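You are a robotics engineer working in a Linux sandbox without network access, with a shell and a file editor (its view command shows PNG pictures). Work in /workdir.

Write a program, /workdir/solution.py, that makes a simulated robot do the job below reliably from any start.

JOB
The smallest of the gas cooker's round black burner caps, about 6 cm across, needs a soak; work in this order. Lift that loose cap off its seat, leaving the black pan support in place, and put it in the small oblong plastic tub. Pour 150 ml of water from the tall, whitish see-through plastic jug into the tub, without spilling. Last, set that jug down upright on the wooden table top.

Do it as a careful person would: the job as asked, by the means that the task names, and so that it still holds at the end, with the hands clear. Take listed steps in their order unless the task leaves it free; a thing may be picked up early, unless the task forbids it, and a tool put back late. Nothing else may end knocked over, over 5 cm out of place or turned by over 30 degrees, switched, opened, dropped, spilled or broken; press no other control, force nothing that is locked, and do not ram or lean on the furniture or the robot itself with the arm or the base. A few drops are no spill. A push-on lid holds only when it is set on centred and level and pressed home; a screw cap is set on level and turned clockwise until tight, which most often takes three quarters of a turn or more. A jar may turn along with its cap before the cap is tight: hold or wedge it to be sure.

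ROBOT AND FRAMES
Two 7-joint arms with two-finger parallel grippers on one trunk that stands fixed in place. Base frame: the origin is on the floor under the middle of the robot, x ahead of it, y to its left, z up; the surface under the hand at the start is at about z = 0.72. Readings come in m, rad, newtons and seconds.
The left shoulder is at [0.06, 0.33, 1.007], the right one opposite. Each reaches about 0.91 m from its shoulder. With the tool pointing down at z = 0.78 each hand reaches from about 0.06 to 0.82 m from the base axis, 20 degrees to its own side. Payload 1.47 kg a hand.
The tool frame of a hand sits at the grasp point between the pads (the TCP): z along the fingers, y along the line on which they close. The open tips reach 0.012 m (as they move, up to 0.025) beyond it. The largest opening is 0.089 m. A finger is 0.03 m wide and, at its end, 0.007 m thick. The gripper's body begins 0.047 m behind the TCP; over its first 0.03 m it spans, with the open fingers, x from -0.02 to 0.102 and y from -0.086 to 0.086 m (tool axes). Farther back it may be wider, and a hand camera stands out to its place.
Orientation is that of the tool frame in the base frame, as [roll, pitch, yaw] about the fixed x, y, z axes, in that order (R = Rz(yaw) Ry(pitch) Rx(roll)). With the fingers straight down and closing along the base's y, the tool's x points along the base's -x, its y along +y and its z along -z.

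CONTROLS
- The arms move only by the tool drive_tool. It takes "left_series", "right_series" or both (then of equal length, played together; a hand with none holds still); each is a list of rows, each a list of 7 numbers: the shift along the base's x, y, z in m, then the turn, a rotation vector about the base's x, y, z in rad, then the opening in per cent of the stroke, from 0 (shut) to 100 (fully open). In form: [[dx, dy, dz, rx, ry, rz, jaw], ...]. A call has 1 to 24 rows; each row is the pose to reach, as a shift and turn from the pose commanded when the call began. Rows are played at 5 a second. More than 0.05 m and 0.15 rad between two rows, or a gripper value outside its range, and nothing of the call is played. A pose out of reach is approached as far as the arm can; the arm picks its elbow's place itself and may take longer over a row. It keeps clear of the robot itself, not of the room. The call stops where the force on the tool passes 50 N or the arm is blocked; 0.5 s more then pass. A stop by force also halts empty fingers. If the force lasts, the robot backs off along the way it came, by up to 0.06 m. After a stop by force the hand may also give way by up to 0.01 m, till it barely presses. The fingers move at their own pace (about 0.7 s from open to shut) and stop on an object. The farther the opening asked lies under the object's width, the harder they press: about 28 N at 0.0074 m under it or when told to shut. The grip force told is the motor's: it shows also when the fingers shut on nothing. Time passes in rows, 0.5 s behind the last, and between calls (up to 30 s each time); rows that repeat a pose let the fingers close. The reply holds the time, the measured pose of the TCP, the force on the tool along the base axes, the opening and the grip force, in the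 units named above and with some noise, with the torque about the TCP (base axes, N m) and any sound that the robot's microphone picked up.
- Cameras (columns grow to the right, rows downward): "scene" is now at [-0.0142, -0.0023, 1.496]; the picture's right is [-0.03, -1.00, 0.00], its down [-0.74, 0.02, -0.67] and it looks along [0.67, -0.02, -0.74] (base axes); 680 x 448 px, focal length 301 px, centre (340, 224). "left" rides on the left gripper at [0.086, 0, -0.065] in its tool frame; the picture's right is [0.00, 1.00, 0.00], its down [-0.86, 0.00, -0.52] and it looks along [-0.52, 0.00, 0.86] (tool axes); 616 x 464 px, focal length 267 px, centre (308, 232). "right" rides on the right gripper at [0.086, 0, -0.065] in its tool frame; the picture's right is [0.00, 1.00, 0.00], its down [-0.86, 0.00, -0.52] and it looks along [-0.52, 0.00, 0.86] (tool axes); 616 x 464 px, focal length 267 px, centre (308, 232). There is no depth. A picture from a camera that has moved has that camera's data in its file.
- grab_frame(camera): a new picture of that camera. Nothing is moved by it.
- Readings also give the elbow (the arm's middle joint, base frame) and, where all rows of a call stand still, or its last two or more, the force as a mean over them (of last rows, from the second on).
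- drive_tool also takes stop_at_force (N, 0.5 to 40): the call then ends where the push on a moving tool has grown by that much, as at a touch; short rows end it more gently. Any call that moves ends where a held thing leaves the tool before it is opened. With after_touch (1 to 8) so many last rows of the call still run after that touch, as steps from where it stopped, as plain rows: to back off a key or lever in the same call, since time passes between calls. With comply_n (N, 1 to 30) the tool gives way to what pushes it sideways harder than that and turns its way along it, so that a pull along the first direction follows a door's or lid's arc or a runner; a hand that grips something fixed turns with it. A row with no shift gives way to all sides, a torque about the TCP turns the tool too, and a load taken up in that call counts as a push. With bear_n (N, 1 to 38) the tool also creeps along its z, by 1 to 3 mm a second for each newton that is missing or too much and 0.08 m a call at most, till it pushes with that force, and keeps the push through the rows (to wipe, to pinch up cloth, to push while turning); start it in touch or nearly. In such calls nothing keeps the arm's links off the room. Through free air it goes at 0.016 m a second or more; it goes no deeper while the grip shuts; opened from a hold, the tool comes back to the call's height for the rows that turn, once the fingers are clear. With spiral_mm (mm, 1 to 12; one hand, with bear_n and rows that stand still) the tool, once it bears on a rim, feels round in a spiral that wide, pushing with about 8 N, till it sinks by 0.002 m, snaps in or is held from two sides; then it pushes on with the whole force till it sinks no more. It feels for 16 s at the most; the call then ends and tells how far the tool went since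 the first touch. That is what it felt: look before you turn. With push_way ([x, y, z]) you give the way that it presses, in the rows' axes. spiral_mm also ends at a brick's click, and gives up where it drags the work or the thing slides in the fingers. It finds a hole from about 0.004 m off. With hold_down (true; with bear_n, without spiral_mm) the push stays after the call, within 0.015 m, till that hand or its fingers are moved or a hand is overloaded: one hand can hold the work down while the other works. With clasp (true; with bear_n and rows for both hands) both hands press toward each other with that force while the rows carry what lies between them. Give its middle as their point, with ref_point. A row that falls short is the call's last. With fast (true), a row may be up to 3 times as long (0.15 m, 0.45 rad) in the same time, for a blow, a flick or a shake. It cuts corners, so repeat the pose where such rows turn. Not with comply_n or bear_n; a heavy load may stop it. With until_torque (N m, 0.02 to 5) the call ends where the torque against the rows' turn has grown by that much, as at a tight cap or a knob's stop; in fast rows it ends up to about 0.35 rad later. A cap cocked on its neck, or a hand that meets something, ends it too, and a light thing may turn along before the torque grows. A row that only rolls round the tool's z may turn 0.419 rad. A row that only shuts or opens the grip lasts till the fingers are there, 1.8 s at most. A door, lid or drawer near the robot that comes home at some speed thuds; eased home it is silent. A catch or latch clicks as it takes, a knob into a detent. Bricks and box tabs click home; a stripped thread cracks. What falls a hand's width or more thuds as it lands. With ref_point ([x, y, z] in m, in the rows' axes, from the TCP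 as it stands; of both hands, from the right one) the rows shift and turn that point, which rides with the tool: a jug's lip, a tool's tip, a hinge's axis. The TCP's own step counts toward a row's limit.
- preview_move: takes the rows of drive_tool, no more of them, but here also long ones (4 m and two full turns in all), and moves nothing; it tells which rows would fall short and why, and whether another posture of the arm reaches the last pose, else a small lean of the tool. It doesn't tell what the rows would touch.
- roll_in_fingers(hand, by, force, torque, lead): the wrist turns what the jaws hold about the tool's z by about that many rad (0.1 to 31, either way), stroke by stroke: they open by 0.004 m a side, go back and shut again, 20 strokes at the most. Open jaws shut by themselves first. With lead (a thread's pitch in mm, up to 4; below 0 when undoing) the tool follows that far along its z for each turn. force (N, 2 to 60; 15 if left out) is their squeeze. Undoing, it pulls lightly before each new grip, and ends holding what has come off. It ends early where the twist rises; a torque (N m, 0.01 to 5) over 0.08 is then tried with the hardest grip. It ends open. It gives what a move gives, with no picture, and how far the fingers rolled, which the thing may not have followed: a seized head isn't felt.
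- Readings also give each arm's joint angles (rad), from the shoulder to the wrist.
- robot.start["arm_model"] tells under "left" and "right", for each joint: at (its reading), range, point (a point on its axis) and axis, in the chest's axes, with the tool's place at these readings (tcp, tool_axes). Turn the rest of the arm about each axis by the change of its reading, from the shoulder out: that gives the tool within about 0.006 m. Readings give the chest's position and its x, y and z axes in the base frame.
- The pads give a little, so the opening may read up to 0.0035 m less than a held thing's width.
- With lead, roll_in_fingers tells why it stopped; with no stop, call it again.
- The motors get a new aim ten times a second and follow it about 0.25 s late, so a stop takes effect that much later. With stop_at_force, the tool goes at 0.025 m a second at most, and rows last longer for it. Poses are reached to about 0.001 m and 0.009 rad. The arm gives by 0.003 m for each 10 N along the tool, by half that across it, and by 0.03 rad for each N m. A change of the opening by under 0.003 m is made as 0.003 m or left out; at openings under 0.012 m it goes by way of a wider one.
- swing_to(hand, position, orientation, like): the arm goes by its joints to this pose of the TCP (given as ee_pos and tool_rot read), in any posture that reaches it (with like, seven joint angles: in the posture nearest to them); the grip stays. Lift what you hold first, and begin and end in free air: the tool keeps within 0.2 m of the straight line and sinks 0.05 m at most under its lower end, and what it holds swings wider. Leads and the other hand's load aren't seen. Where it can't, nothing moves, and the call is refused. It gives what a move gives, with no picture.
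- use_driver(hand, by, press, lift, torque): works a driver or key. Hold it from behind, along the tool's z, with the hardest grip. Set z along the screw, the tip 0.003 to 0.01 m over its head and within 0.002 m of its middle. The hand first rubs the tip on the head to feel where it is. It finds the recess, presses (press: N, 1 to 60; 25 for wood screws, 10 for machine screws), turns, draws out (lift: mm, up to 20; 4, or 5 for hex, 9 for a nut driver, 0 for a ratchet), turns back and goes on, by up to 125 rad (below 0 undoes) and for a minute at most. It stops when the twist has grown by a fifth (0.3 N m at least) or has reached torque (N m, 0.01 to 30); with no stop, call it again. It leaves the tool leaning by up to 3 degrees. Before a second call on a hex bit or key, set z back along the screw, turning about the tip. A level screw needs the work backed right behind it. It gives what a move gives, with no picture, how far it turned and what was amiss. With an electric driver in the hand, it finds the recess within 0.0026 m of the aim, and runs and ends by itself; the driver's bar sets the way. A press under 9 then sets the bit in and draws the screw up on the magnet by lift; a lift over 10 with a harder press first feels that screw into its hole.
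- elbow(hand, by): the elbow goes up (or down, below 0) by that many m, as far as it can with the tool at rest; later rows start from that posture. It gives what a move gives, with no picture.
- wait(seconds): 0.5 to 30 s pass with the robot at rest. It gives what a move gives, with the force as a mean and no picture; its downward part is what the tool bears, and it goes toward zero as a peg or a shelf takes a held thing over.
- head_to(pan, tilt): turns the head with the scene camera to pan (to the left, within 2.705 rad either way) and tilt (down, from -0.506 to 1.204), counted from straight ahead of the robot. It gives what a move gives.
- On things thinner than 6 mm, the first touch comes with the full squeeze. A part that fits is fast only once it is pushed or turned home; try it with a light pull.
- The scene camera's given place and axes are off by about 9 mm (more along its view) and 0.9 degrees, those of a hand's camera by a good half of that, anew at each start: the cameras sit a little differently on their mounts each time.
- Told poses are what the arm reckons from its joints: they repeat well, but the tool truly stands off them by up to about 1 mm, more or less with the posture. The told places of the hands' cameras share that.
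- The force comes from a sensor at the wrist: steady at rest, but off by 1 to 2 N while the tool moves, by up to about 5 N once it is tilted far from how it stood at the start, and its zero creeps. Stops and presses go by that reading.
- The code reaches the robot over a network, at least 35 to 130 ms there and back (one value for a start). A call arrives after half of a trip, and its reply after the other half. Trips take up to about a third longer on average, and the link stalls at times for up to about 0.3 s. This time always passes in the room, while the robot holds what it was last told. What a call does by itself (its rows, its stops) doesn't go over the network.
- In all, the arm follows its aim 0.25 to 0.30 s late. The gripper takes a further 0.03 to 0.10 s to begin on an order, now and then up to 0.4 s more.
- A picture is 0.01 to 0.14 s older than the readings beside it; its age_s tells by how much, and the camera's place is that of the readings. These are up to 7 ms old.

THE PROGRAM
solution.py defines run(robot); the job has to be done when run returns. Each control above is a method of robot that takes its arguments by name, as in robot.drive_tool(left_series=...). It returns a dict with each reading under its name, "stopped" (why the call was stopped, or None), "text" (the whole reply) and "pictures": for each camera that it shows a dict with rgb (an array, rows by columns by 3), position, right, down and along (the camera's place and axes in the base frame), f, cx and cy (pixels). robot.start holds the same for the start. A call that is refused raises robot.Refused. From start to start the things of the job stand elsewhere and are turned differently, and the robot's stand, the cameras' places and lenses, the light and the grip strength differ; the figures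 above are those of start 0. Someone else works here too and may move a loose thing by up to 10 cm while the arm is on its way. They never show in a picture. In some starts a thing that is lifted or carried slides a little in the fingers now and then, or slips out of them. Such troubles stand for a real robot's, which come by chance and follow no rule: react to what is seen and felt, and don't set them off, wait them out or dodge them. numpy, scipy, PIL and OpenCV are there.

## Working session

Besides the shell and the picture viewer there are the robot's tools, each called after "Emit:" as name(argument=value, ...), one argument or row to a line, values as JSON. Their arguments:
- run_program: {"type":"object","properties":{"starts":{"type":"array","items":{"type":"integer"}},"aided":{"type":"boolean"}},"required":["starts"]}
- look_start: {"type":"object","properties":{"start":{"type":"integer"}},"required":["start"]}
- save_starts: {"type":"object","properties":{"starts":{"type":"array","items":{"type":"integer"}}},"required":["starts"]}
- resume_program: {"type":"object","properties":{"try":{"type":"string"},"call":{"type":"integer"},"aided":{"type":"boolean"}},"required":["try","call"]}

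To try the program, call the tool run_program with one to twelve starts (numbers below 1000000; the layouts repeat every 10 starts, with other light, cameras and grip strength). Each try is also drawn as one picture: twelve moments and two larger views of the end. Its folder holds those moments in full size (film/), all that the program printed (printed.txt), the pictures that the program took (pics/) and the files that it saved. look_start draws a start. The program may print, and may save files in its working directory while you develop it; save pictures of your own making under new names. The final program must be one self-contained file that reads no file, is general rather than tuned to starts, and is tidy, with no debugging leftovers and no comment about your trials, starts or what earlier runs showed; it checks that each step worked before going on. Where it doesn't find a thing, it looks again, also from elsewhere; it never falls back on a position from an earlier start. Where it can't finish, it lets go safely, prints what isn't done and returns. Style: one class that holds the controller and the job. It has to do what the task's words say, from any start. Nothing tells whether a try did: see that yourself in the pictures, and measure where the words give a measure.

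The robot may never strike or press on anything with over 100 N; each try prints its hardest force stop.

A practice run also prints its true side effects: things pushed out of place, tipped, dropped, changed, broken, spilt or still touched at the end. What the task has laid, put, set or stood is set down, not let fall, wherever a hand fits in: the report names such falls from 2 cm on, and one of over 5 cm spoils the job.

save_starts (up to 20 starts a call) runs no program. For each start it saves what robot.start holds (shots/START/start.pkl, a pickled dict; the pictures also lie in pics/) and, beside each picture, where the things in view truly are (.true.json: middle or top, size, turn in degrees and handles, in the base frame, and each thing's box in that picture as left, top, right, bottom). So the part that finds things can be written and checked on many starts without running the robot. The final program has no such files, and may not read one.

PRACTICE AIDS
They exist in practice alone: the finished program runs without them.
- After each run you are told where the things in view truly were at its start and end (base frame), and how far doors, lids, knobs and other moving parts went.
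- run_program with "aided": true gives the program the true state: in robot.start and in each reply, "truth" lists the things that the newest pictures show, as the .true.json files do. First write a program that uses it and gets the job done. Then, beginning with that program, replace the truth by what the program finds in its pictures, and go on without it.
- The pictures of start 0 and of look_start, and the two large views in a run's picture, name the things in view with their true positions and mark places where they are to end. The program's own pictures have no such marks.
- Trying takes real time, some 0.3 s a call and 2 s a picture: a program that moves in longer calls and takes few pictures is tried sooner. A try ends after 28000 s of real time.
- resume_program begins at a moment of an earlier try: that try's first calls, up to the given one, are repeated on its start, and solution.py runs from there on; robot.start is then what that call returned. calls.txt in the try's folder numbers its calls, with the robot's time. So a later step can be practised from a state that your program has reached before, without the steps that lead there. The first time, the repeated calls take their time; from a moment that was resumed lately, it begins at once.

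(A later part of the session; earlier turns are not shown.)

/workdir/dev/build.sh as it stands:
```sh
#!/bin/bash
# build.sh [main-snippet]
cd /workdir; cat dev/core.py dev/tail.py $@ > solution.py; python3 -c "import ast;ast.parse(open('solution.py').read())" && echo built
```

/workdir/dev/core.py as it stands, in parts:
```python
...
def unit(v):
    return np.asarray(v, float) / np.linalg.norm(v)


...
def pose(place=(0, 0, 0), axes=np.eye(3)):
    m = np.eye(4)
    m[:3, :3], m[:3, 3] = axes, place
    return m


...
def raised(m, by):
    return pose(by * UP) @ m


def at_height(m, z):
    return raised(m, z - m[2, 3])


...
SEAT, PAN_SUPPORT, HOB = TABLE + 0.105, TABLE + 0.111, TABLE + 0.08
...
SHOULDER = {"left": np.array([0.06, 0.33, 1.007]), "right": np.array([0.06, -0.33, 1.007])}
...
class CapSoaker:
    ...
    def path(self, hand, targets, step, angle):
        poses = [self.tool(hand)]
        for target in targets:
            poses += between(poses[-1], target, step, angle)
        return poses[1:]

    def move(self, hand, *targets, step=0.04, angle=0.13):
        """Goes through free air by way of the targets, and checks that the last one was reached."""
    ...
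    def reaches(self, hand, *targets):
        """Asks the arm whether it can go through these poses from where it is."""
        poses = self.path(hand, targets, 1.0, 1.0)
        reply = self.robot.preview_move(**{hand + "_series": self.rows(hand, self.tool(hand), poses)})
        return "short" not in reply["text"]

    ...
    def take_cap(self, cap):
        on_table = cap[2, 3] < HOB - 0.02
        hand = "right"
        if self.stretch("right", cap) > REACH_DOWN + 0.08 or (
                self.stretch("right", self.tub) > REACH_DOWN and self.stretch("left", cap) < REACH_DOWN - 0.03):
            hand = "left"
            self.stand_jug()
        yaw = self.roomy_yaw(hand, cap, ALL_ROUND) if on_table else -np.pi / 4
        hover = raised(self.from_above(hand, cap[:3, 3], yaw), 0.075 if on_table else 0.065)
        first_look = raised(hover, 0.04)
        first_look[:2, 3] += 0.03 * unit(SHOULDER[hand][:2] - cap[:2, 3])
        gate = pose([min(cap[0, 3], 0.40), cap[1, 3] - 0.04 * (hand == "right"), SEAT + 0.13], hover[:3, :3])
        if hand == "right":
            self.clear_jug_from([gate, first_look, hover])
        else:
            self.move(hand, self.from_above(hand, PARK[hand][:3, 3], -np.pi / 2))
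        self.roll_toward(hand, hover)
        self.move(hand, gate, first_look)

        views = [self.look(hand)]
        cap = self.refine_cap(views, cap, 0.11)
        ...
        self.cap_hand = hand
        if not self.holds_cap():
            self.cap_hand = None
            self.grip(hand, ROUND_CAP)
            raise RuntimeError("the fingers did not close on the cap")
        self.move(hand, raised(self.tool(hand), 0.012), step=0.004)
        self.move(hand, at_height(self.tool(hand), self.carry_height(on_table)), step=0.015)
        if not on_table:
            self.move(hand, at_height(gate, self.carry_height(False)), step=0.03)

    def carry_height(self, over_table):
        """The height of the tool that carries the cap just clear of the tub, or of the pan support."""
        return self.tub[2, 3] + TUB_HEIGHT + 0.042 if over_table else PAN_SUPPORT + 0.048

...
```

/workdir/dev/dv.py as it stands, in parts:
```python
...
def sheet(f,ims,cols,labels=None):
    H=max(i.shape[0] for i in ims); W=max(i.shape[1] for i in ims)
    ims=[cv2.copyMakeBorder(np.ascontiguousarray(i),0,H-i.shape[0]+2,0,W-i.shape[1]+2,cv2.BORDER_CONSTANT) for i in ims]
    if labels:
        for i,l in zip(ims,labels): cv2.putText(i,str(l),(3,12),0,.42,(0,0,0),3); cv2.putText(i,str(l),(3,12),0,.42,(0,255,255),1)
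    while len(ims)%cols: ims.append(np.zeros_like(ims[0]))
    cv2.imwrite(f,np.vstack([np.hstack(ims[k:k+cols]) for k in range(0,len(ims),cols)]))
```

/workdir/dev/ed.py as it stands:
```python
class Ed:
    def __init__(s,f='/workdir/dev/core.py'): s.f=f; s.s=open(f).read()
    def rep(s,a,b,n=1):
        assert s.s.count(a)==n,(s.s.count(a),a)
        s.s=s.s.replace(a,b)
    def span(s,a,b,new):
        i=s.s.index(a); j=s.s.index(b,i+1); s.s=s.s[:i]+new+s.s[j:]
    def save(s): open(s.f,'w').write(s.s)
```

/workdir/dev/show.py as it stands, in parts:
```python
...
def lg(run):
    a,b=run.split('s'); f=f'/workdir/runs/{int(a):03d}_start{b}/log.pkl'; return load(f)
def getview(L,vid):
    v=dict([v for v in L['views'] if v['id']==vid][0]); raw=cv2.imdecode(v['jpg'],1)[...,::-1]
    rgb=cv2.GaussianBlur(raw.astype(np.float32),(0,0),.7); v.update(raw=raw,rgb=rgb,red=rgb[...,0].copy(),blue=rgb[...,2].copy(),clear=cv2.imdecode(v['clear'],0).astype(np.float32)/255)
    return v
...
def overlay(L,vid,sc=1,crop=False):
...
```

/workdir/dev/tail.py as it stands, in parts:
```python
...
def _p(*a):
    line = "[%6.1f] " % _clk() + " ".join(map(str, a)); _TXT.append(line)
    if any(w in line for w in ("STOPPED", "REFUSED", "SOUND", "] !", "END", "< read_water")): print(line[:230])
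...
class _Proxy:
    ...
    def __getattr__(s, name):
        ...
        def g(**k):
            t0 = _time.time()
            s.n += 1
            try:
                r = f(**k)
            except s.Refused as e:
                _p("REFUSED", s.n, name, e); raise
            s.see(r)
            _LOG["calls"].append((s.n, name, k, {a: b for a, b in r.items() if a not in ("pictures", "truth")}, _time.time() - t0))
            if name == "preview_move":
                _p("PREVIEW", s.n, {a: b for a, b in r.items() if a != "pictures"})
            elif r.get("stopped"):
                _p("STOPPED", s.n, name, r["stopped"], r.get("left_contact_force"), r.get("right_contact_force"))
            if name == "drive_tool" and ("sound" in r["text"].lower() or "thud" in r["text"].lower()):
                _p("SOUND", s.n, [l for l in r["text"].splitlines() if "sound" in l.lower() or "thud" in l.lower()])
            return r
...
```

View /workdir/dev/m.png

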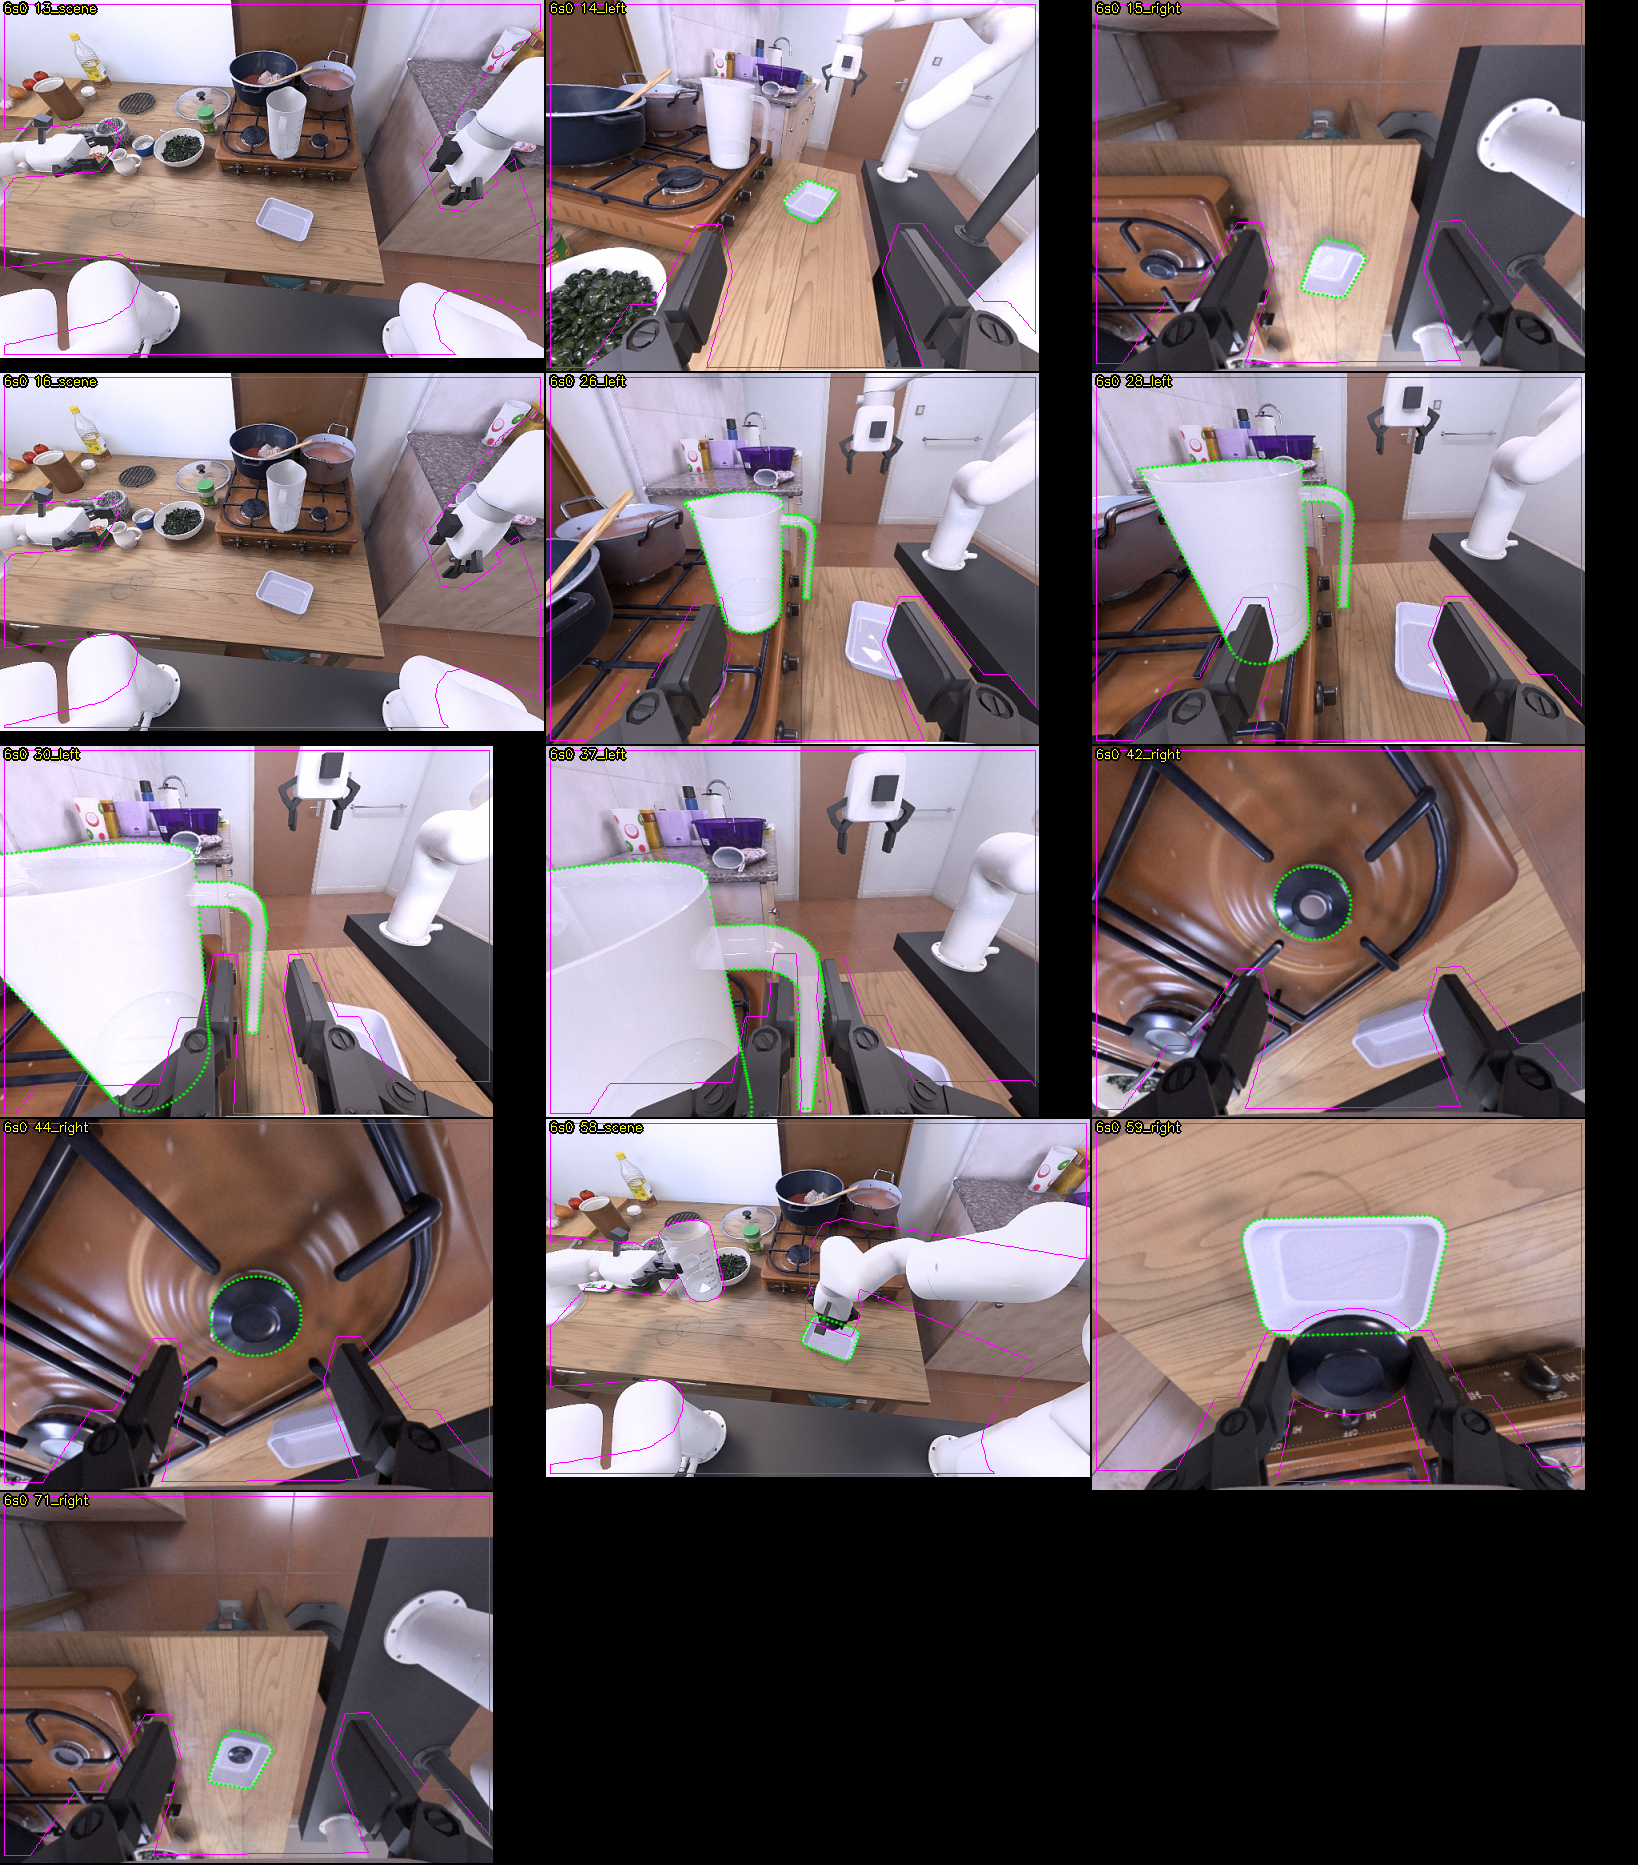

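```bash
cd /workdir; python3 - <<'EOF'
import sys; sys.path.insert(0,'dev')
from ed import Ed
e=Ed()
e.rep('''        first_look = raised(hover, 0.04)
        first_look[:2, 3] += 0.03 * unit(SHOULDER[hand][:2] - cap[:2, 3])
        gate = pose([min(cap[0, 3], 0.40), cap[1, 3] - 0.04 * (hand == "right"), SEAT + 0.13], hover[:3, :3])
''','''        first_look = pose([-0.015, -0.04 if hand == "right" else 0.02, 0.04]) @ hover
        gate = pose([min(cap[0, 3], 0.40), first_look[1, 3], SEAT + 0.13], hover[:3, :3])
''')
e.rep('''            self.move(hand, at_height(gate, self.carry_height(False)), step=0.03)''',
'''            self.move(hand, *(at_height(m, self.carry_height(False)) for m in (first_look, gate)), step=0.03)''')
e.rep('''        return "short" not in reply["text"]''','''        return "fall short" not in reply["text"]''')
e.save()
t=Ed('dev/tail.py')
t.rep('''_p("PREVIEW", s.n, {a: b for a, b in r.items() if a != "pictures"})''','''_p("PREVIEW", s.n, r["text"])''')
t.rep('''            elif r.get("stopped"):
                _p("STOPPED", s.n, name, r["stopped"],''','''            elif r.get("stopped"):
                _p("touch" if "as was asked" in r["stopped"] else "STOPPED", s.n, name, r["stopped"][:34 if "as was asked" in r["stopped"] else 300],''')
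t.save()
EOF
dev/build.sh
```

```text
built
```

Emit:
run_program(
  starts=[0,1,2,6],
  aided=true,
)

```text
start 0: the program ran to its end; ended at 160 s after 123 calls; force stops 0; side effects: none; picture: runs/007_start0/film.png
truly, at the start (base frame, m): small burner cap middle [0.701, -0.112, 0.83], turned 180.0 degrees; clear plastic tub middle [0.382, 0.004, 0.741], turned 163.0 degrees; plastic jug middle [0.62, 0.027, 0.937], turned -4.0 degrees; back left ring knob middle [0.567, 0.085, 0.767], turned to 0.0 degrees (shut 0.0, open 160.0); front left ring knob middle [0.567, 0.195, 0.767], turned to 0.0 degrees (shut 0.0, open 160.0); back right ring knob middle [0.567, -0.05, 0.767], turned to 0.0 degrees (shut 0.0, open 160.0); large burner cap middle [0.708, 0.151, 0.83], turned 180.0 degrees; front right ring knob middle [0.567, -0.16, 0.767], turned to 0.0 degrees (shut 0.0, open 160.0)
truly, at the end (base frame, m): clear plastic tub middle [0.382, 0.005, 0.741], turned 163.0 degrees; plastic jug middle [0.453, 0.183, 0.826], turned -9.0 degrees; milk jug middle [0.565, 0.635, 0.77], turned -80.0 degrees; front right ring knob middle [0.567, -0.16, 0.767], turned to 0.0 degrees (shut 0.0, open 160.0); bowl of boiled managu middle [0.655, 0.45, 0.76], turned 180.0 degrees; right table drawer middle [0.434, 0.48, 0.616], slid to -0.0 (shut 0.0, open 0.32); oven mitt middle [0.655, -0.677, 0.954]; front left ring knob middle [0.567, 0.195, 0.767], turned to 0.0 degrees (shut 0.0, open 160.0); salt dish middle [0.685, 0.63, 0.743], turned 180.0 degrees
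truly, parts that move: back left ring knob turns from 0 (shut) to 160 (open) degrees: 0 at the start, 0 to 0 on the way, 0 at the end; front left ring knob turns from 0 (shut) to 160 (open) degrees: 0 at the start, 0 to 0 on the way, 0 at the end; back right ring knob turns from 0 (shut) to 160 (open) degrees: 0 at the start, 0 to 0 on the way, 0 at the end; front right ring knob turns from 0 (shut) to 160 (open) degrees: 0 at the start, 0 to 0 on the way, 0 at the end; right table drawer slides from 0 (shut) to 320 (open) mm: -0 at the start, -0 to -0 on the way, -0 at the end
[  84.8] < read_water  volume 363.9 tare 164.1 poured 0.0 crest 0.00
[ 102.2] < read_water  volume 235.5 tare 164.1 poured 128.4 crest 0.00
[ 116.6] < read_water  volume 233.6 tare 149.7 poured 130.3 crest 0.04
[ 128.4] < read_water  volume 230.5 tare 149.7 poured 133.4 crest 0.70
[ 141.8] < read_water  volume 206.6 tare 163.5 poured 157.3 crest 0.91
Done: the cap soaks in 157 ml and the jug stands on the table.
[ 159.5] END real 535 s cpu 5 cap [0.38  0.004 0.729] y-154.0 t0 tub [0.382 0.005 0.741] y163.0 t0 jug [0.453 0.183 0.826] y-9.0 t0

start 1: the program ran to its end; ended at 153 s after 116 calls; force stops 0; side effects: none; picture: runs/007_start1/film.png
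truly, at the start (base frame, m): small burner cap middle [0.701, -0.062, 0.83], turned 180.0 degrees; clear plastic tub middle [0.285, 0.04, 0.741], turned -142.0 degrees; plastic jug middle [0.62, 0.077, 0.937], turned -4.0 degrees; back left ring knob middle [0.567, 0.135, 0.767], turned to 0.0 degrees (shut 0.0, open 160.0); front left ring knob middle [0.567, 0.245, 0.767], turned to 0.0 degrees (shut 0.0, open 160.0); back right ring knob middle [0.567, 0.0, 0.767], turned to 0.0 degrees (shut 0.0, open 160.0); front right ring knob middle [0.567, -0.11, 0.767], turned to 0.0 degrees (shut 0.0, open 160.0); large burner cap middle [0.708, 0.201, 0.83], turned 180.0 degrees
truly, at the end (base frame, m): clear plastic tub middle [0.285, 0.04, 0.741], turned -142.0 degrees; plastic jug middle [0.444, 0.133, 0.826], turned -18.0 degrees; milk jug middle [0.565, 0.685, 0.77], turned -80.0 degrees; bowl of boiled managu middle [0.655, 0.5, 0.76], turned 180.0 degrees; oven mitt middle [0.655, -0.627, 0.954]; front left ring knob middle [0.567, 0.245, 0.767], turned to 0.0 degrees (shut 0.0, open 160.0); front right ring knob middle [0.567, -0.11, 0.767], turned to 0.0 degrees (shut 0.0, open 160.0); right table drawer middle [0.434, 0.53, 0.616], slid to -0.0 (shut 0.0, open 0.32)
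truly, parts that move: back left ring knob turns from 0 (shut) to 160 (open) degrees: 0 at the start, 0 to 0 on the way, 0 at the end; front left ring knob turns from 0 (shut) to 160 (open) degrees: 0 at the start, 0 to 0 on the way, 0 at the end; back right ring knob turns from 0 (shut) to 160 (open) degrees: 0 at the start, 0 to 0 on the way, 0 at the end; front right ring knob turns from 0 (shut) to 160 (open) degrees: 0 at the start, 0 to 0 on the way, 0 at the end; right table drawer slides from 0 (shut) to 320 (open) mm: -0 at the start, -0 to -0 on the way, -0 at the end
[  91.0] < read_water  volume 377.8 tare 184.9 poured 0.0 crest 0.00
[ 108.0] < read_water  volume 265.8 tare 180.6 poured 112.0 crest 0.00
[ 123.0] < read_water  volume 231.9 tare 189.1 poured 145.9 crest 0.56
[ 135.5] < read_water  volume 226.8 tare 188.1 poured 151.0 crest 0.64
Done: the cap soaks in 151 ml and the jug stands on the table.
[ 152.6] END real 528 s cpu 5 cap [0.286 0.04  0.729] y-98.0 t0 tub [0.285 0.04  0.741] y-142.0 t0 jug [0.444 0.133 0.826] y-18.0 t0

start 2: the program ran to its end; ended at 86 s after 79 calls; force stops 0; side effects: burner cap front right is still touched; jug is still touched; picture: runs/007_start2/film.png
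truly, at the start (base frame, m): small burner cap middle [0.701, -0.012, 0.83], turned 180.0 degrees; clear plastic tub middle [0.447, 0.44, 0.741], turned -34.0 degrees; plastic jug middle [0.62, 0.127, 0.937], turned -4.0 degrees; back right ring knob middle [0.567, 0.05, 0.767], turned to 0.0 degrees (shut 0.0, open 160.0); front right ring knob middle [0.567, -0.06, 0.767], turned to 0.0 degrees (shut 0.0, open 160.0); back left ring knob middle [0.567, 0.185, 0.767], turned to 0.0 degrees (shut 0.0, open 160.0); large burner cap middle [0.708, 0.251, 0.83], turned 180.0 degrees; front left ring knob middle [0.567, 0.295, 0.767], turned to 0.0 degrees (shut 0.0, open 160.0)
truly, at the end (base frame, m): small burner cap middle [0.401, -0.058, 0.863], turned -180.0 degrees; clear plastic tub middle [0.447, 0.44, 0.741], turned -34.0 degrees; plastic jug middle [0.464, 0.669, 0.98], turned 0.0 degrees; front right ring knob middle [0.567, -0.06, 0.767], turned to 0.0 degrees (shut 0.0, open 160.0); back right ring knob middle [0.567, 0.05, 0.767], turned to 0.0 degrees (shut 0.0, open 160.0); back left ring knob middle [0.567, 0.185, 0.767], turned to 0.0 degrees (shut 0.0, open 160.0); milk jug middle [0.565, 0.735, 0.77], turned -80.0 degrees; front left ring knob middle [0.567, 0.295, 0.767], turned to 0.0 degrees (shut 0.0, open 160.0); bowl of boiled managu middle [0.655, 0.55, 0.76], turned 180.0 degrees; groundnut bowl middle [0.575, 0.9, 0.754], turned 180.0 degrees; salt dish middle [0.685, 0.73, 0.743], turned 180.0 degrees; large burner cap middle [0.708, 0.251, 0.83], turned 180.0 degrees; pan support middle [0.841, -0.006, 0.828], turned 180.0 degrees
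truly, parts that move: back right ring knob turns from 0 (shut) to 160 (open) degrees: 0 at the start, 0 to 0 on the way, 0 at the end; front right ring knob turns from 0 (shut) to 160 (open) degrees: 0 at the start, 0 to 0 on the way, 0 at the end; back left ring knob turns from 0 (shut) to 160 (open) degrees: 0 at the start, 0 to 0 on the way, 0 at the end; front left ring knob turns from 0 (shut) to 160 (open) degrees: 0 at the start, 0 to 0 on the way, 0 at the end
67  2.33 -0.2   0.8   1.61]
Trouble in letting go: the left hand fell short of its aim
[  80.4] ! carry_jug RuntimeError('the left hand fell short of its aim') L[-1.12  1.34 -0.28  0.34  1.59  2.77 -1.68] R[-0.98  0.14  1.67  2.33 -0.2   0.8   1.61]
[  80.4] ! bring_cap RuntimeError('the left hand fell short of its aim') L[-1.12  1.34 -0.28  0.34  1.59  2.77 -1.68] R[-0.98  0.14  1.67  2.33 -0.2   0.8   1.61]
[  80.4] ! let_go RuntimeError('the left hand fell short of its aim') L[-1.12  1.34 -0.28  0.34  1.59  2.77 -1.68] R[-0.98  0.14  1.67  2.33 -0.2   0.8   1.61]
Trouble in letting go: the left hand fell short of its aim
[  82.2] ! carry_jug RuntimeError('the left hand fell short of its aim') L[-1.12  1.34 -0.28  0.34  1.59  2.77 -1.68] R[-0.98  0.14  1.67  2.33 -0.2   0.8   1.61]
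[  82.2] ! bring_cap RuntimeError('the left hand fell short of its aim') L[-1.12  1.34 -0.28  0.34  1.59  2.77 -1.68] R[-0.98  0.14  1.67  2.33 -0.2   0.8   1.61]
[  82.2] ! let_go RuntimeError('the left hand fell short of its aim') L[-1.12  1.34 -0.28  0.34  1.59  2.77 -1.68] R[-0.98  0.14  1.67  2.33 -0.2   0.8   1.61]
Trouble in letting go: the left hand fell short of its aim
[  83.8] ! carry_jug RuntimeError('the left hand fell short of its aim') L[-1.12  1.34 -0.28  0.34  1.59  2.77 -1.68] R[-0.98  0.14  1.67  2.33 -0.2   0.8   1.61]
[  83.8] ! bring_cap RuntimeError('the left hand fell short of its aim') L[-1.12  1.34 -0.28  0.34  1.59  2.77 -1.68] R[-0.98  0.14  1.67  2.33 -0.2   0.8   1.61]
[  83.8] ! let_go RuntimeError('the left hand fell short of its aim') L[-1.12  1.34 -0.28  0.34  1.59  2.77 -1.68] R[-0.98  0.14  1.67  2.33 -0.2   0.8   1.61]
Trouble in letting go: the left hand fell short of its aim
[  85.5] ! carry_jug RuntimeError('the left hand fell short of its aim') L[-1.12  1.34 -0.28  0.34  1.59  2.77 -1.68] R[-0.98  0.14  1.67  2.33 -0.2   0.8   1.61]
[  85.5] ! bring_cap RuntimeError('the left hand fell short of its aim') L[-1.12  1.34 -0.28  0.34  1.59  2.77 -1.68] R[-0.98  0.14  1.67  2.33 -0.2   0.8   1.61]
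[  85.5] ! let_go RuntimeError('the left hand fell short of its aim') L[-1.12  1.34 -0.28  0.34  1.59  2.77 -1.68] R[-0.98  0.14  1.67  2.33 -0.2   0.8   1.61]
Trouble in letting go: the left hand fell short of its aim
Not done: putting the cap in the tub; pouring 150 ml into the tub; standing the jug on the table.
[  85.5] END real 171 s cpu 4 cap [ 0.401 -0.058  0.863] y-180.0 t2 tub [0.447 0.44  0.741] y-34.0 t0 jug [0.464 0.669 0.98 ] y0.0 t11

start 6: the program ran to its end; ended at 112 s after 91 calls; force stops 0; side effects: none; picture: runs/007_start6/film.png
truly, at the start (base frame, m): small burner cap middle [0.751, -0.062, 0.83], turned 180.0 degrees; clear plastic tub middle [0.494, 0.083, 0.741], turned 45.0 degrees; plastic jug middle [0.67, 0.077, 0.937], turned -4.0 degrees; front right ring knob middle [0.617, -0.11, 0.767], turned to 0.0 degrees (shut 0.0, open 160.0)
truly, at the end (base frame, m): small burner cap middle [0.751, -0.062, 0.83], turned 180.0 degrees; clear plastic tub middle [0.494, 0.083, 0.741], turned 45.0 degrees; plastic jug middle [0.67, 0.077, 0.937], turned -4.0 degrees; milk jug middle [0.615, 0.685, 0.77], turned -80.0 degrees; bowl of boiled managu middle [0.705, 0.5, 0.76], turned 180.0 degrees; right table drawer middle [0.484, 0.53, 0.616], slid to -0.0 (shut 0.0, open 0.32); front left ring knob middle [0.617, 0.245, 0.767], turned to 0.0 degrees (shut 0.0, open 160.0); oven mitt middle [0.705, -0.627, 0.954]; front right ring knob middle [0.617, -0.11, 0.767], turned to 0.0 degrees (shut 0.0, open 160.0)
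truly, parts that move: front right ring knob turns from 0 (shut) to 160 (open) degrees: 0 at the start, 0 to 0 on the way, 0 at the end; front left ring knob turns from 0 (shut) to 160 (open) degrees: 0 at the start, 0 to 0 on the way, 0 at the end; right table drawer slides from 0 (shut) to 320 (open) mm: -0 at the start, -0 to -0 on the way, -0 at the end; back right ring knob turns from 0 (shut) to 160 (open) degrees: 0 at the start, 0 to 0 on the way, 0 at the end; back left ring knob turns from 0 (shut) to 160 (open) degrees: 0 at the start, 0 to 0 on the way, 0 at the end
[  29.7] ! take_cap RuntimeError('the hand camera does not show the cap') L[ 0.93 -1.38 -1.57  2.07  0.18  1.52 -1.52] R[ 0.22  1.06  0.39  0.74 -0.37  1.24  1.24]
Trouble in putting the cap in the tub: the hand camera does not show the cap
[  46.9] ! take_cap RuntimeError('the hand camera does not show the cap') L[ 0.93 -1.38 -1.57  2.07  0.18  1.52 -1.52] R[ 0.23  1.08  0.39  0.7  -0.36  1.26  1.23]
Trouble in putting the cap in the tub: the hand camera does not show the cap
[  64.1] ! take_cap RuntimeError('the hand camera does not show the cap') L[ 0.93 -1.38 -1.57  2.07  0.18  1.52 -1.52] R[ 0.22  1.07  0.4   0.73 -0.37  1.25  1.23]
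Trouble in putting the cap in the tub: the hand camera does not show the cap
[  82.9] ! take_cap RuntimeError('the hand camera does not show the cap') L[ 0.93 -1.38 -1.57  2.07  0.18  1.52 -1.52] R[ 0.2   1.08  0.46  0.72 -0.42  1.26  1.25]
Trouble in putting the cap in the tub: the hand camera does not show the cap
[ 101.5] ! take_cap RuntimeError('the hand camera does not show the cap') L[ 0.93 -1.38 -1.57  2.07  0.18  1.51 -1.52] R[ 0.19  1.08  0.47  0.72 -0.43  1.26  1.25]
Trouble in putting the cap in the tub: the hand camera does not show the cap
Not done: putting the cap in the tub; pouring 150 ml into the tub; standing the jug on the table.
[ 112.0] END real 206 s cpu 5 cap [ 0.751 -0.062  0.83 ] y180.0 t0 tub [0.494 0.083 0.741] y45.0 t0 jug [0.67  0.077 0.937] y-4.0 t0
```

```bash
cd /workdir; sed -n '/> take_jug/,$p' runs/007_start0/dev.txt | cut -c1-200
```

```text
[  58.8] > take_jug call 52
[  58.8] > park call 52 left
[  58.8] < park  L[ 0.95 -1.11 -1.68  2.05  0.36  1.58 -1.72] R[-0.34 -0.63  0.18  2.41  0.11  1.35  1.36]
[  58.8]    sight jug 53_scene (0.6397 0.0269 0.8310 y-2.0 t0.0)
[  61.8]    search jug (0.6371 0.0242 0.8310 y-2.0 t0.0) score 0.82
[  61.8]    search jug (0.6384 0.0242 0.8310 y-2.0 t-0.0) score 0.92
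[  61.8]    fit jug ['55_left'] (0.6378 0.0257 0.8324 y-4.0 t0.1) share 0.94
[  63.8]    search jug (0.6378 0.0283 0.8324 y-4.0 t-0.0) score 0.79
[  63.8]    search jug (0.6392 0.0257 0.8310 y-4.0 t-0.0) score 0.86
[  63.8]    fit jug ['57_left'] (0.6378 0.0261 0.8315 y-3.6 t0.2) share 0.96
[  65.4]    search jug (0.6378 0.0261 0.8315 y-3.6 t-0.0) score 0.49
[  65.4]    search jug (0.6378 0.0261 0.8315 y-3.6 t-0.0) score 0.66
[  65.4]    fit jug ['59_left'] (0.6376 0.0259 0.8315 y-4.0 t0.2) share 0.98
[  68.8] > feel call 61 left (0.5364 0.0410 0.9845 y86.0 t-90.0)
[  71.8] < feel False 
[  77.0] > watch_jug call 65
[  77.0]    fit jug ['66_left'] (0.6329 0.0248 0.8684 y-4.1 t2.0) share 0.97
[  77.0] < watch_jug  in hand (-0.0047 -0.0008 -0.0034 y-0.1 t2.0)
[  77.0] < take_jug  volume 384.34250764525984 opening 0.0155
[  77.0] > find_tub call 66 right
[  77.0]    search tub (0.3825 0.0042 0.7200 y162.9 t-0.0) score 1.00
[  77.0]    fit tub ['67_scene', '68_right'] (0.3824 0.0043 0.7203 y162.8 t-0.0) share 0.99
[  77.0] < find_tub True (0.3824 0.0043 0.7203 y162.8 t-0.0) cap [0.38  0.004 0.729] y-154.0 t0 tub [0.382 0.005 0.741] y163.0 t0 jug [0.619 0.027 0.974] y-4.0 t2
[  77.0] > face_tub call 68
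[  77.0] PREVIEW 69 every row is in reach
[  77.0] > carry_jug call 69 (0.3147 0.1215 0.8054 y-60.0 t12.0)
[  82.8] < carry_jug  L[ 1.9  -1.18 -1.74  2.2   0.16  1.72 -1.76] R[-0.34 -0.63  0.18  2.41  0.11  1.35  1.36]
[  82.8] < face_tub  
[  82.8] > read_water call 71
[  84.8] > watch_jug call 72
[  84.8]    fit jug ['73_left'] (0.3146 0.1234 0.8030 y-61.2 t12.3) share 0.94
[  84.8] < watch_jug  in hand (-0.0050 -0.0009 -0.0054 y-1.3 t2.1)
[  84.8]    WATER view 73_left seen 363.91740230775014 window 294..474 free 363.91740230775014
[  84.8] < read_water  volume 363.9 tare 164.1 poured 0.0 crest 0.00
[  84.8] > dispense call 73 363.91740230775014 132.0
[  84.8] > tip_to call 73 1.1687546747017257
[  88.1] < tip_to  L[ 2.26 -0.98 -1.98  2.04  0.32  1.69 -1.03] R[-0.34 -0.63  0.18  2.41  0.11  1.35  1.36]
[  88.1] > watch_jug call 74
[  88.1]    fit jug ['75_left'] (0.2680 0.2105 0.7872 y-60.9 t66.1) share 0.95
[  88.1] < watch_jug  in hand (-0.0038 -0.0008 -0.0046 y-1.7 t1.7)
[  88.1] > find_tub call 75 right
[  88.1]    search tub (0.3824 0.0043 0.7203 y162.8 t-0.0) score 0.80
[  88.1]    fit tub ['76_scene', '77_right'] (0.3824 0.0043 0.7205 y162.8 t-0.0) share 0.98
[  88.1] < find_tub True (0.3824 0.0043 0.7205 y162.8 t-0.0) cap [0.38  0.004 0.729] y-154.0 t0 tub [0.382 0.005 0.741] y163.0 t0 jug [0.31  0.132 0.846] y-61.0 t66
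[  88.1] > tip_to call 77 1.3373189003616863
[  92.4] < tip_to  L[ 2.38 -0.97 -2.04  1.96  0.36  1.7  -0.86] R[-0.34 -0.63  0.18  2.41  0.11  1.35  1.36]
[  96.8] > tip_to call 79 0.20943951023931956
[ 100.1] < tip_to  L[ 1.9  -1.18 -1.74  2.19  0.16  1.73 -1.74] R[-0.34 -0.63  0.18  2.41  0.11  1.35  1.36]
[ 100.1] < dispense 234.2891127306012 
[ 100.1] > read_water call 80
[ 102.2] > watch_jug call 81
[ 102.2]    fit jug ['82_left'] (0.3158 0.1240 0.8052 y-61.0 t12.5) share 0.91
[ 102.2] < watch_jug  in hand (-0.0044 -0.0010 -0.0050 y-1.4 t1.9)
[ 102.2]    WATER view 82_left seen None window 190..280 free None
[ 102.2] < read_water  volume 235.5 tare 164.1 poured 128.4 crest 0.00
[ 102.2] > dispense call 82 235.47703533527306 21.55963302752292
[ 102.2] > tip_to call 82 1.2424700162585893
[ 105.6] < tip_to  L[ 2.32 -0.97 -2.01  2.    0.34  1.7  -0.96] R[-0.34 -0.63  0.18  2.41  0.11  1.35  1.36]
[ 105.6] > watch_jug call 83
[ 105.6]    fit jug ['84_left'] (0.2674 0.2121 0.7929 y-61.3 t70.8) share 0.94
[ 105.6] < watch_jug  in hand (-0.0037 -0.0009 -0.0046 y-1.7 t1.7)
[ 105.6] > find_tub call 84 right
[ 105.6]    search tub (0.3824 0.0010 0.7205 y162.8 t-0.0) score 0.77
[ 105.6]    fit tub ['85_scene', '86_right'] (0.3825 0.0045 0.7205 y162.8 t-0.0) share 0.97
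[ 105.6] < find_tub True (0.3825 0.0045 0.7205 y162.8 t-0.0) cap [0.38  0.004 0.729] y-154.0 t0 tub [0.382 0.005 0.741] y163.0 t0 jug [0.312 0.13  0.845] y-61.0 t70
[ 105.6] > tip_to call 86 1.3493143913625791
[ 108.7] < tip_to  L[ 2.39 -0.96 -2.04  1.96  0.37  1.7  -0.86] R[-0.34 -0.63  0.18  2.41  0.11  1.35  1.36]
[ 111.2] > tip_to call 88 0.20943951023931956
[ 114.5] < tip_to  L[ 1.9  -1.16 -1.74  2.2   0.17  1.72 -1.75] R[-0.34 -0.63  0.18  2.41  0.11  1.35  1.36]
[ 114.5] < dispense 214.94444045425428 
[ 114.5] > read_water call 89
[ 116.6] > watch_jug call 90
[ 116.6]    fit jug ['91_left'] (0.3165 0.1233 0.8045 y-60.9 t12.3) share 0.94
[ 116.6] < watch_jug  in hand (-0.0044 -0.0009 -0.0050 y-1.4 t1.9)
[ 116.6]    WATER view 91_left seen 233.57738303334526 window 174..264 free 233.57738303334526
[ 116.6] < read_water  volume 233.6 tare 149.7 poured 130.3 crest 0.04
[ 116.6] > dispense call 91 233.57738303334526 19.65998072559512
[ 116.6] > tip_to call 91 1.2551078630349544
[ 119.9] < tip_to  L[ 2.33 -0.96 -2.02  2.    0.35  1.7  -0.97] R[-0.34 -0.63  0.18  2.41  0.11  1.35  1.36]
[ 119.9] > watch_jug call 92
[ 119.9]    fit jug ['93_left'] (0.2669 0.2115 0.7951 y-61.0 t71.4) share 0.95
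[ 119.9] < watch_jug  in hand (-0.0037 -0.0009 -0.0046 y-1.8 t1.7)
[ 119.9] > find_tub call 93 right
[ 119.9]    search tub (0.3825 0.0011 0.7205 y162.8 t-0.0) score 0.77
[ 119.9]    fit tub ['94_scene', '95_right'] (0.3825 0.0044 0.7206 y162.8 t-0.0) share 0.96
[ 119.9] < find_tub True (0.3825 0.0044 0.7206 y162.8 t-0.0) cap [0.38  0.004 0.729] y-154.0 t0 tub [0.382 0.005 0.741] y163.0 t0 jug [0.312 0.13  0.845] y-61.0 t71
[ 119.9] > tip_to call 95 1.3607940300935435
[ 123.0] < tip_to  L[ 2.4  -0.96 -2.04  1.95  0.37  1.7  -0.84] R[-0.34 -0.63  0.18  2.41  0.11  1.35  1.36]
[ 123.0] > tip_to call 96 0.20943951023931956
[ 126.3] < tip_to  L[ 1.91 -1.16 -1.75  2.19  0.18  1.73 -1.76] R[-0.34 -0.63  0.18  2.41  0.11  1.35  1.36]
[ 126.3] < dispense 224.6255974539835 
[ 126.3] > read_water call 97
[ 128.4] > watch_jug call 98
[ 128.4]    fit jug ['99_left'] (0.3160 0.1232 0.8056 y-61.3 t12.2) share 0.92
[ 128.4] < watch_jug  in hand (-0.0044 -0.0010 -0.0050 y-1.4 t1.9)
[ 128.4]    WATER view 99_left seen None window 186..276 free None
[ 128.4] < read_water  volume 230.5 tare 149.7 poured 133.4 crest 0.70
[ 128.4] > dispense call 99 230.51927905781008 16.601876750059944
[ 128.4] > tip_to call 99 1.2605741901618885
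[ 131.7] < tip_to  L[ 2.34 -0.95 -2.03  1.99  0.35  1.7  -0.96] R[-0.34 -0.63  0.18  2.41  0.11  1.35  1.36]
[ 131.7] > watch_jug call 100
[ 131.7]    fit jug ['101_left'] (0.2678 0.2128 0.7959 y-61.3 t72.0) share 0.94
[ 131.7] < watch_jug  in hand (-0.0037 -0.0009 -0.0046 y-1.7 t1.7)
[ 131.7] > find_tub call 101 right
[ 131.7]    search tub (0.3825 0.0011 0.7206 y162.8 t-0.0) score 0.77
[ 131.7]    fit tub ['102_scene', '103_right'] (0.3825 0.0044 0.7207 y162.8 t-0.0) share 0.97
[ 131.7] < find_tub True (0.3825 0.0044 0.7207 y162.8 t-0.0) cap [0.38  0.004 0.729] y-154.0 t0 tub [0.382 0.005 0.741] y163.0 t0 jug [0.313 0.13  0.846] y-61.0 t72
[ 131.7] > tip_to call 103 1.364395847265397
[ 134.9] < tip_to  L[ 2.41 -0.96 -2.05  1.94  0.38  1.71 -0.84] R[-0.34 -0.63  0.18  2.41  0.11  1.35  1.36]
[ 136.3] > tip_to call 105 0.20943951023931956
[ 139.8] < tip_to  L[ 1.9  -1.14 -1.75  2.19  0.18  1.73 -1.78] R[-0.34 -0.63  0.18  2.41  0.11  1.35  1.36]
[ 139.8] < dispense 213.85391007892488 
[ 139.8] > read_water call 106
[ 141.8] > watch_jug call 107
[ 141.8]    fit jug ['108_left'] (0.3165 0.1240 0.8051 y-61.1 t12.5) share 0.95
[ 141.8] < watch_jug  in hand (-0.0043 -0.0009 -0.0050 y-1.4 t1.9)
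[ 141.8]    WATER view 108_left seen 206.56832053091364 window 175..265 free 206.56832053091364
[ 141.8] < read_water  volume 206.6 tare 163.5 poured 157.3 crest 0.91
[ 141.8] > finish call 108
[ 141.8] > stand_jug call 108
[ 141.8] PREVIEW 109 every row is in reach
[ 141.8] > carry_jug call 109 (0.4700 0.1800 0.7927 y-10.0 t-0.0)
[ 147.4] < carry_jug  L[ 1.35 -1.15 -1.72  2.56  0.36  1.06 -2.09] R[-0.34 -0.63  0.18  2.41  0.11  1.35  1.36]
[ 147.4] > find_tub call 111 right
[ 147.4]    search tub (0.3825 0.0011 0.7207 y162.8 t-0.0) score 0.98
[ 147.4]    fit tub ['112_scene', '113_right'] (0.3824 0.0042 0.7208 y162.9 t-0.0) share 0.96
[ 147.4] < find_tub True (0.3824 0.0042 0.7208 y162.9 t-0.0) cap [0.38  0.004 0.729] y-154.0 t0 tub [0.382 0.005 0.741] y163.0 t0 jug [0.452 0.182 0.898] y-10.0 t0
[ 147.4] > watch_jug call 113
[ 147.4]    fit jug ['114_left'] (0.4690 0.1791 0.7920 y-10.0 t0.0) share 0.83
[ 147.4] < watch_jug  in hand (-0.0042 -0.0007 -0.0052 y-1.0 t1.8)
[ 147.4] > carry_jug call 114 (0.4700 0.1800 0.7347 y-10.0 t-0.0)
[ 149.0] < carry_jug  L[ 1.46 -1.18 -1.9   2.53  0.3   1.01 -2.2 ] R[-0.34 -0.63  0.18  2.41  0.11  1.35  1.36]
[ 149.0] > feel call 115 left (0.3695 0.2025 0.8608 y81.0 t-90.8)
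[ 151.6] touch 117 drive_tool stopped in row 3 (left hand): the  [0.0, 0.2, -4.2] [0.2, 0.0, -0.2]
[ 152.8] < feel True 
[ 156.3] < stand_jug  L[ 1.46 -1.18 -2.    2.32  0.23  1.26 -2.17] R[-0.34 -0.63  0.18  2.41  0.11  1.35  1.36]
[ 156.3] > park call 119 right
[ 156.3] < park  L[ 1.46 -1.18 -2.    2.32  0.23  1.26 -2.17] R[-0.34 -0.63  0.18  2.41  0.11  1.35  1.36]
[ 156.3] > park call 119 left
[ 159.5] < park  L[ 0.99 -0.93 -1.77  2.04  0.49  1.66 -1.84] R[-0.34 -0.63  0.18  2.41  0.11  1.35  1.36]
[ 159.5]    fit jug ['122_left', '123_scene'] (0.4696 0.1796 0.7218 y-9.4 t0.2) share 0.82
[ 159.5] < finish  
[ 159.5] END real 535 s cpu 5 cap [0.38  0.004 0.729] y-154.0 t0 tub [0.382 0.005 0.741] y163.0 t0 jug [0.453 0.183 0.826] y-9.0 t0
```

```bash
cd /workdir; grep -E "WATER|dispense|read_water  " runs/007_start1/dev.txt | cut -c1-160; echo; sed -n '/> take_cap/,/! take_cap/p' runs/007_start6/dev.txt | head -16 | cut -c1-200; echo; sed -n '/> take_cap/,/! carry_jug/p' runs/007_start2/dev.txt | grep -v -E "search|fit" | head -60 | cut -c1-180
cat > dev/wat.py <<'EOF'
# wat.py out run... : crops of the water-line views
from show import *
ims=[];labs=[]
for run in sys.argv[2:]:
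    L=lg(run)
    for e in L['events']:
        if e[0]=='water':
            v=getview(L,e[1]); a=v['raw'][300:464,20:300].astype(np.float32)[...,0]
            d=np.clip(128+8*(cv2.GaussianBlur(a,(0,0),.8)-cv2.GaussianBlur(a,(0,0),5)),0,255).astype(np.uint8)
            o=overlay(L,e[1])[300:464,20:300]
            ims.append(np.vstack([o,cv2.cvtColor(d,cv2.COLOR_GRAY2BGR)])); labs.append('%s %s %s'%(run,e[1],e[3] and round(e[3])))
sheet(sys.argv[1],ims,5,labs)
EOF
python3 dev/wat.py dev/m.png 7s0 7s1
```

```text
[  91.0]    WATER view 76_left seen 377.7914946944265 window 311..491 free 377.7914946944265
[  91.0] < read_water  volume 377.8 tare 184.9 poured 0.0 crest 0.00
[  91.0] > dispense call 76 377.7914946944265 132.0
[ 105.9] < dispense 249.32471649640652 
[ 108.0]    WATER view 85_left seen 265.8403602961713 window 217..307 free 265.8403602961713
[ 108.0] < read_water  volume 265.8 tare 180.6 poured 112.0 crest 0.00
[ 108.0] > dispense call 85 265.8403602961713 38.04886560174481
[ 120.9] < dispense 229.64373885557518 
[ 123.0]    WATER view 94_left seen 231.89607492705122 window 195..285 free 231.89607492705122
[ 123.0] < read_water  volume 231.9 tare 189.1 poured 145.9 crest 0.56
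[ 123.0] > dispense call 94 231.89607492705122 4.104580232624727
[ 133.4] < dispense 225.16705491319092 
[ 135.5]    WATER view 102_left seen 226.80317529874952 window 181..271 free 226.80317529874952
[ 135.5] < read_water  volume 226.8 tare 188.1 poured 151.0 crest 0.64

[  20.0] > take_cap call 20 (0.7548 -0.0658 0.8250 y-0.0 t-0.0)
[  20.0] > clear_jug_from call 20
[  20.0]    sight jug 21_scene (0.6889 0.0725 0.8310 y0.9 t0.0)
[  20.0] < clear_jug_from  
[  20.0] > roll_toward call 21 right (0.7548 -0.0658 0.8900 y135.3 t-176.4)
[  23.9] < roll_toward  L[ 0.93 -1.38 -1.57  2.07  0.18  1.52 -1.52] R[-0.2  -0.62  0.07  2.4   0.04  1.35  0.63]
[  28.1]    search cap (0.7515 -0.0608 0.8250 y-0.0 t-0.0) score 0.86
[  28.1]    fit cap ['24_right'] (0.7521 -0.0622 0.8262 y-0.0 t0.0) share 0.96
[  29.7]    search cap (0.7504 -0.0572 0.8142 y-0.0 t-0.0) score 0.41
[  29.7]    fit cap ['26_right'] (0.7514 -0.0626 0.8258 y-0.0 t-0.4) share 0.83
[  29.7] ! take_cap RuntimeError('the hand camera does not show the cap') L[ 0.93 -1.38 -1.57  2.07  0.18  1.52 -1.52] R[ 0.22  1.06  0.39  0.74 -0.37  1.24  1.24]
[  38.6] > take_cap call 35 (0.7548 -0.0659 0.8250 y-0.0 t-0.0)
[  38.6] > clear_jug_from call 35
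[  38.6]    sight jug 36_scene (0.6890 0.0725 0.8310 y-0.4 t0.0)
[  38.6] < clear_jug_from  
[  38.6] > roll_toward call 36 right (0.7548 -0.0659 0.8900 y135.3 t-176.4)

[  21.5] > take_cap call 21 (0.7018 -0.0180 0.8250 y-0.0 t-0.0)
[  21.5] > clear_jug_from call 21
[  21.5]    sight jug 22_scene (0.6380 0.1222 0.8310 y4.4 t-0.0)
[  21.5] < clear_jug_from  
[  21.5] > roll_toward call 22 right (0.7018 -0.0180 0.8900 y135.0 t-179.3)
[  24.8] < roll_toward  L[-0.44  0.44 -0.7   1.92  1.03  2.36 -2.48] R[-0.51 -0.64  0.31  2.4   0.19  1.37  0.49]
[  31.7] > feel call 28 right (0.7013 -0.0126 0.8404 y138.2 t-179.0)
[  34.3] < feel False 
[  41.9] < take_cap  L[-0.44  0.43 -0.7   1.92  1.03  2.36 -2.48] R[-0.98  0.14  1.67  2.33 -0.2   0.8   1.61]
[  41.9] > deliver_cap call 33
[  41.9] > find_tub call 33 right
[  41.9] < find_tub True (0.4521 0.4448 0.7195 y145.7 t-0.0) cap [ 0.401 -0.058  0.863] y-180.0 t2 tub [0.447 0.44  0.741] y-34.0 t0 jug [0.62  0.127 0.937] y-4.0 t0
[  41.9] > bring_cap call 35 right (0.4250 0.6450 0.7195 y127.9 t168.2)
[  41.9] > clear_jug_from call 35
[  41.9]    sight jug 36_scene (0.6378 0.1220 0.8310 y0.8 t-0.0)
[  41.9] > take_jug call 36
[  41.9] > park call 36 left
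[  41.9] < park  L[-0.44  0.43 -0.7   1.92  1.03  2.36 -2.48] R[-0.98  0.14  1.67  2.33 -0.2   0.8   1.61]
[  41.9]    sight jug 37_scene (0.6378 0.1221 0.8310 y-4.7 t-0.0)
[  52.0] > feel call 45 left (0.5366 0.1408 0.9849 y85.7 t-90.0)
[  55.0] < feel False 
[  60.1] > watch_jug call 49
[  60.1] < watch_jug  in hand (-0.0039 -0.0012 -0.0035 y0.4 t1.6)
[  60.1] < take_jug  volume 308.9092762487258 opening 0.0157
[  60.1] > carry_jug call 50 (0.4500 0.7148 0.8710 y-0.0 t12.0)
[  68.7] ! carry_jug RuntimeError('the left hand fell short of its aim') L[-1.11  1.35 -0.28  0.33  1.58  2.77 -1.69] R[-0.98  0.14  1.67  2.33 -0.2   0.8   1.61]
```

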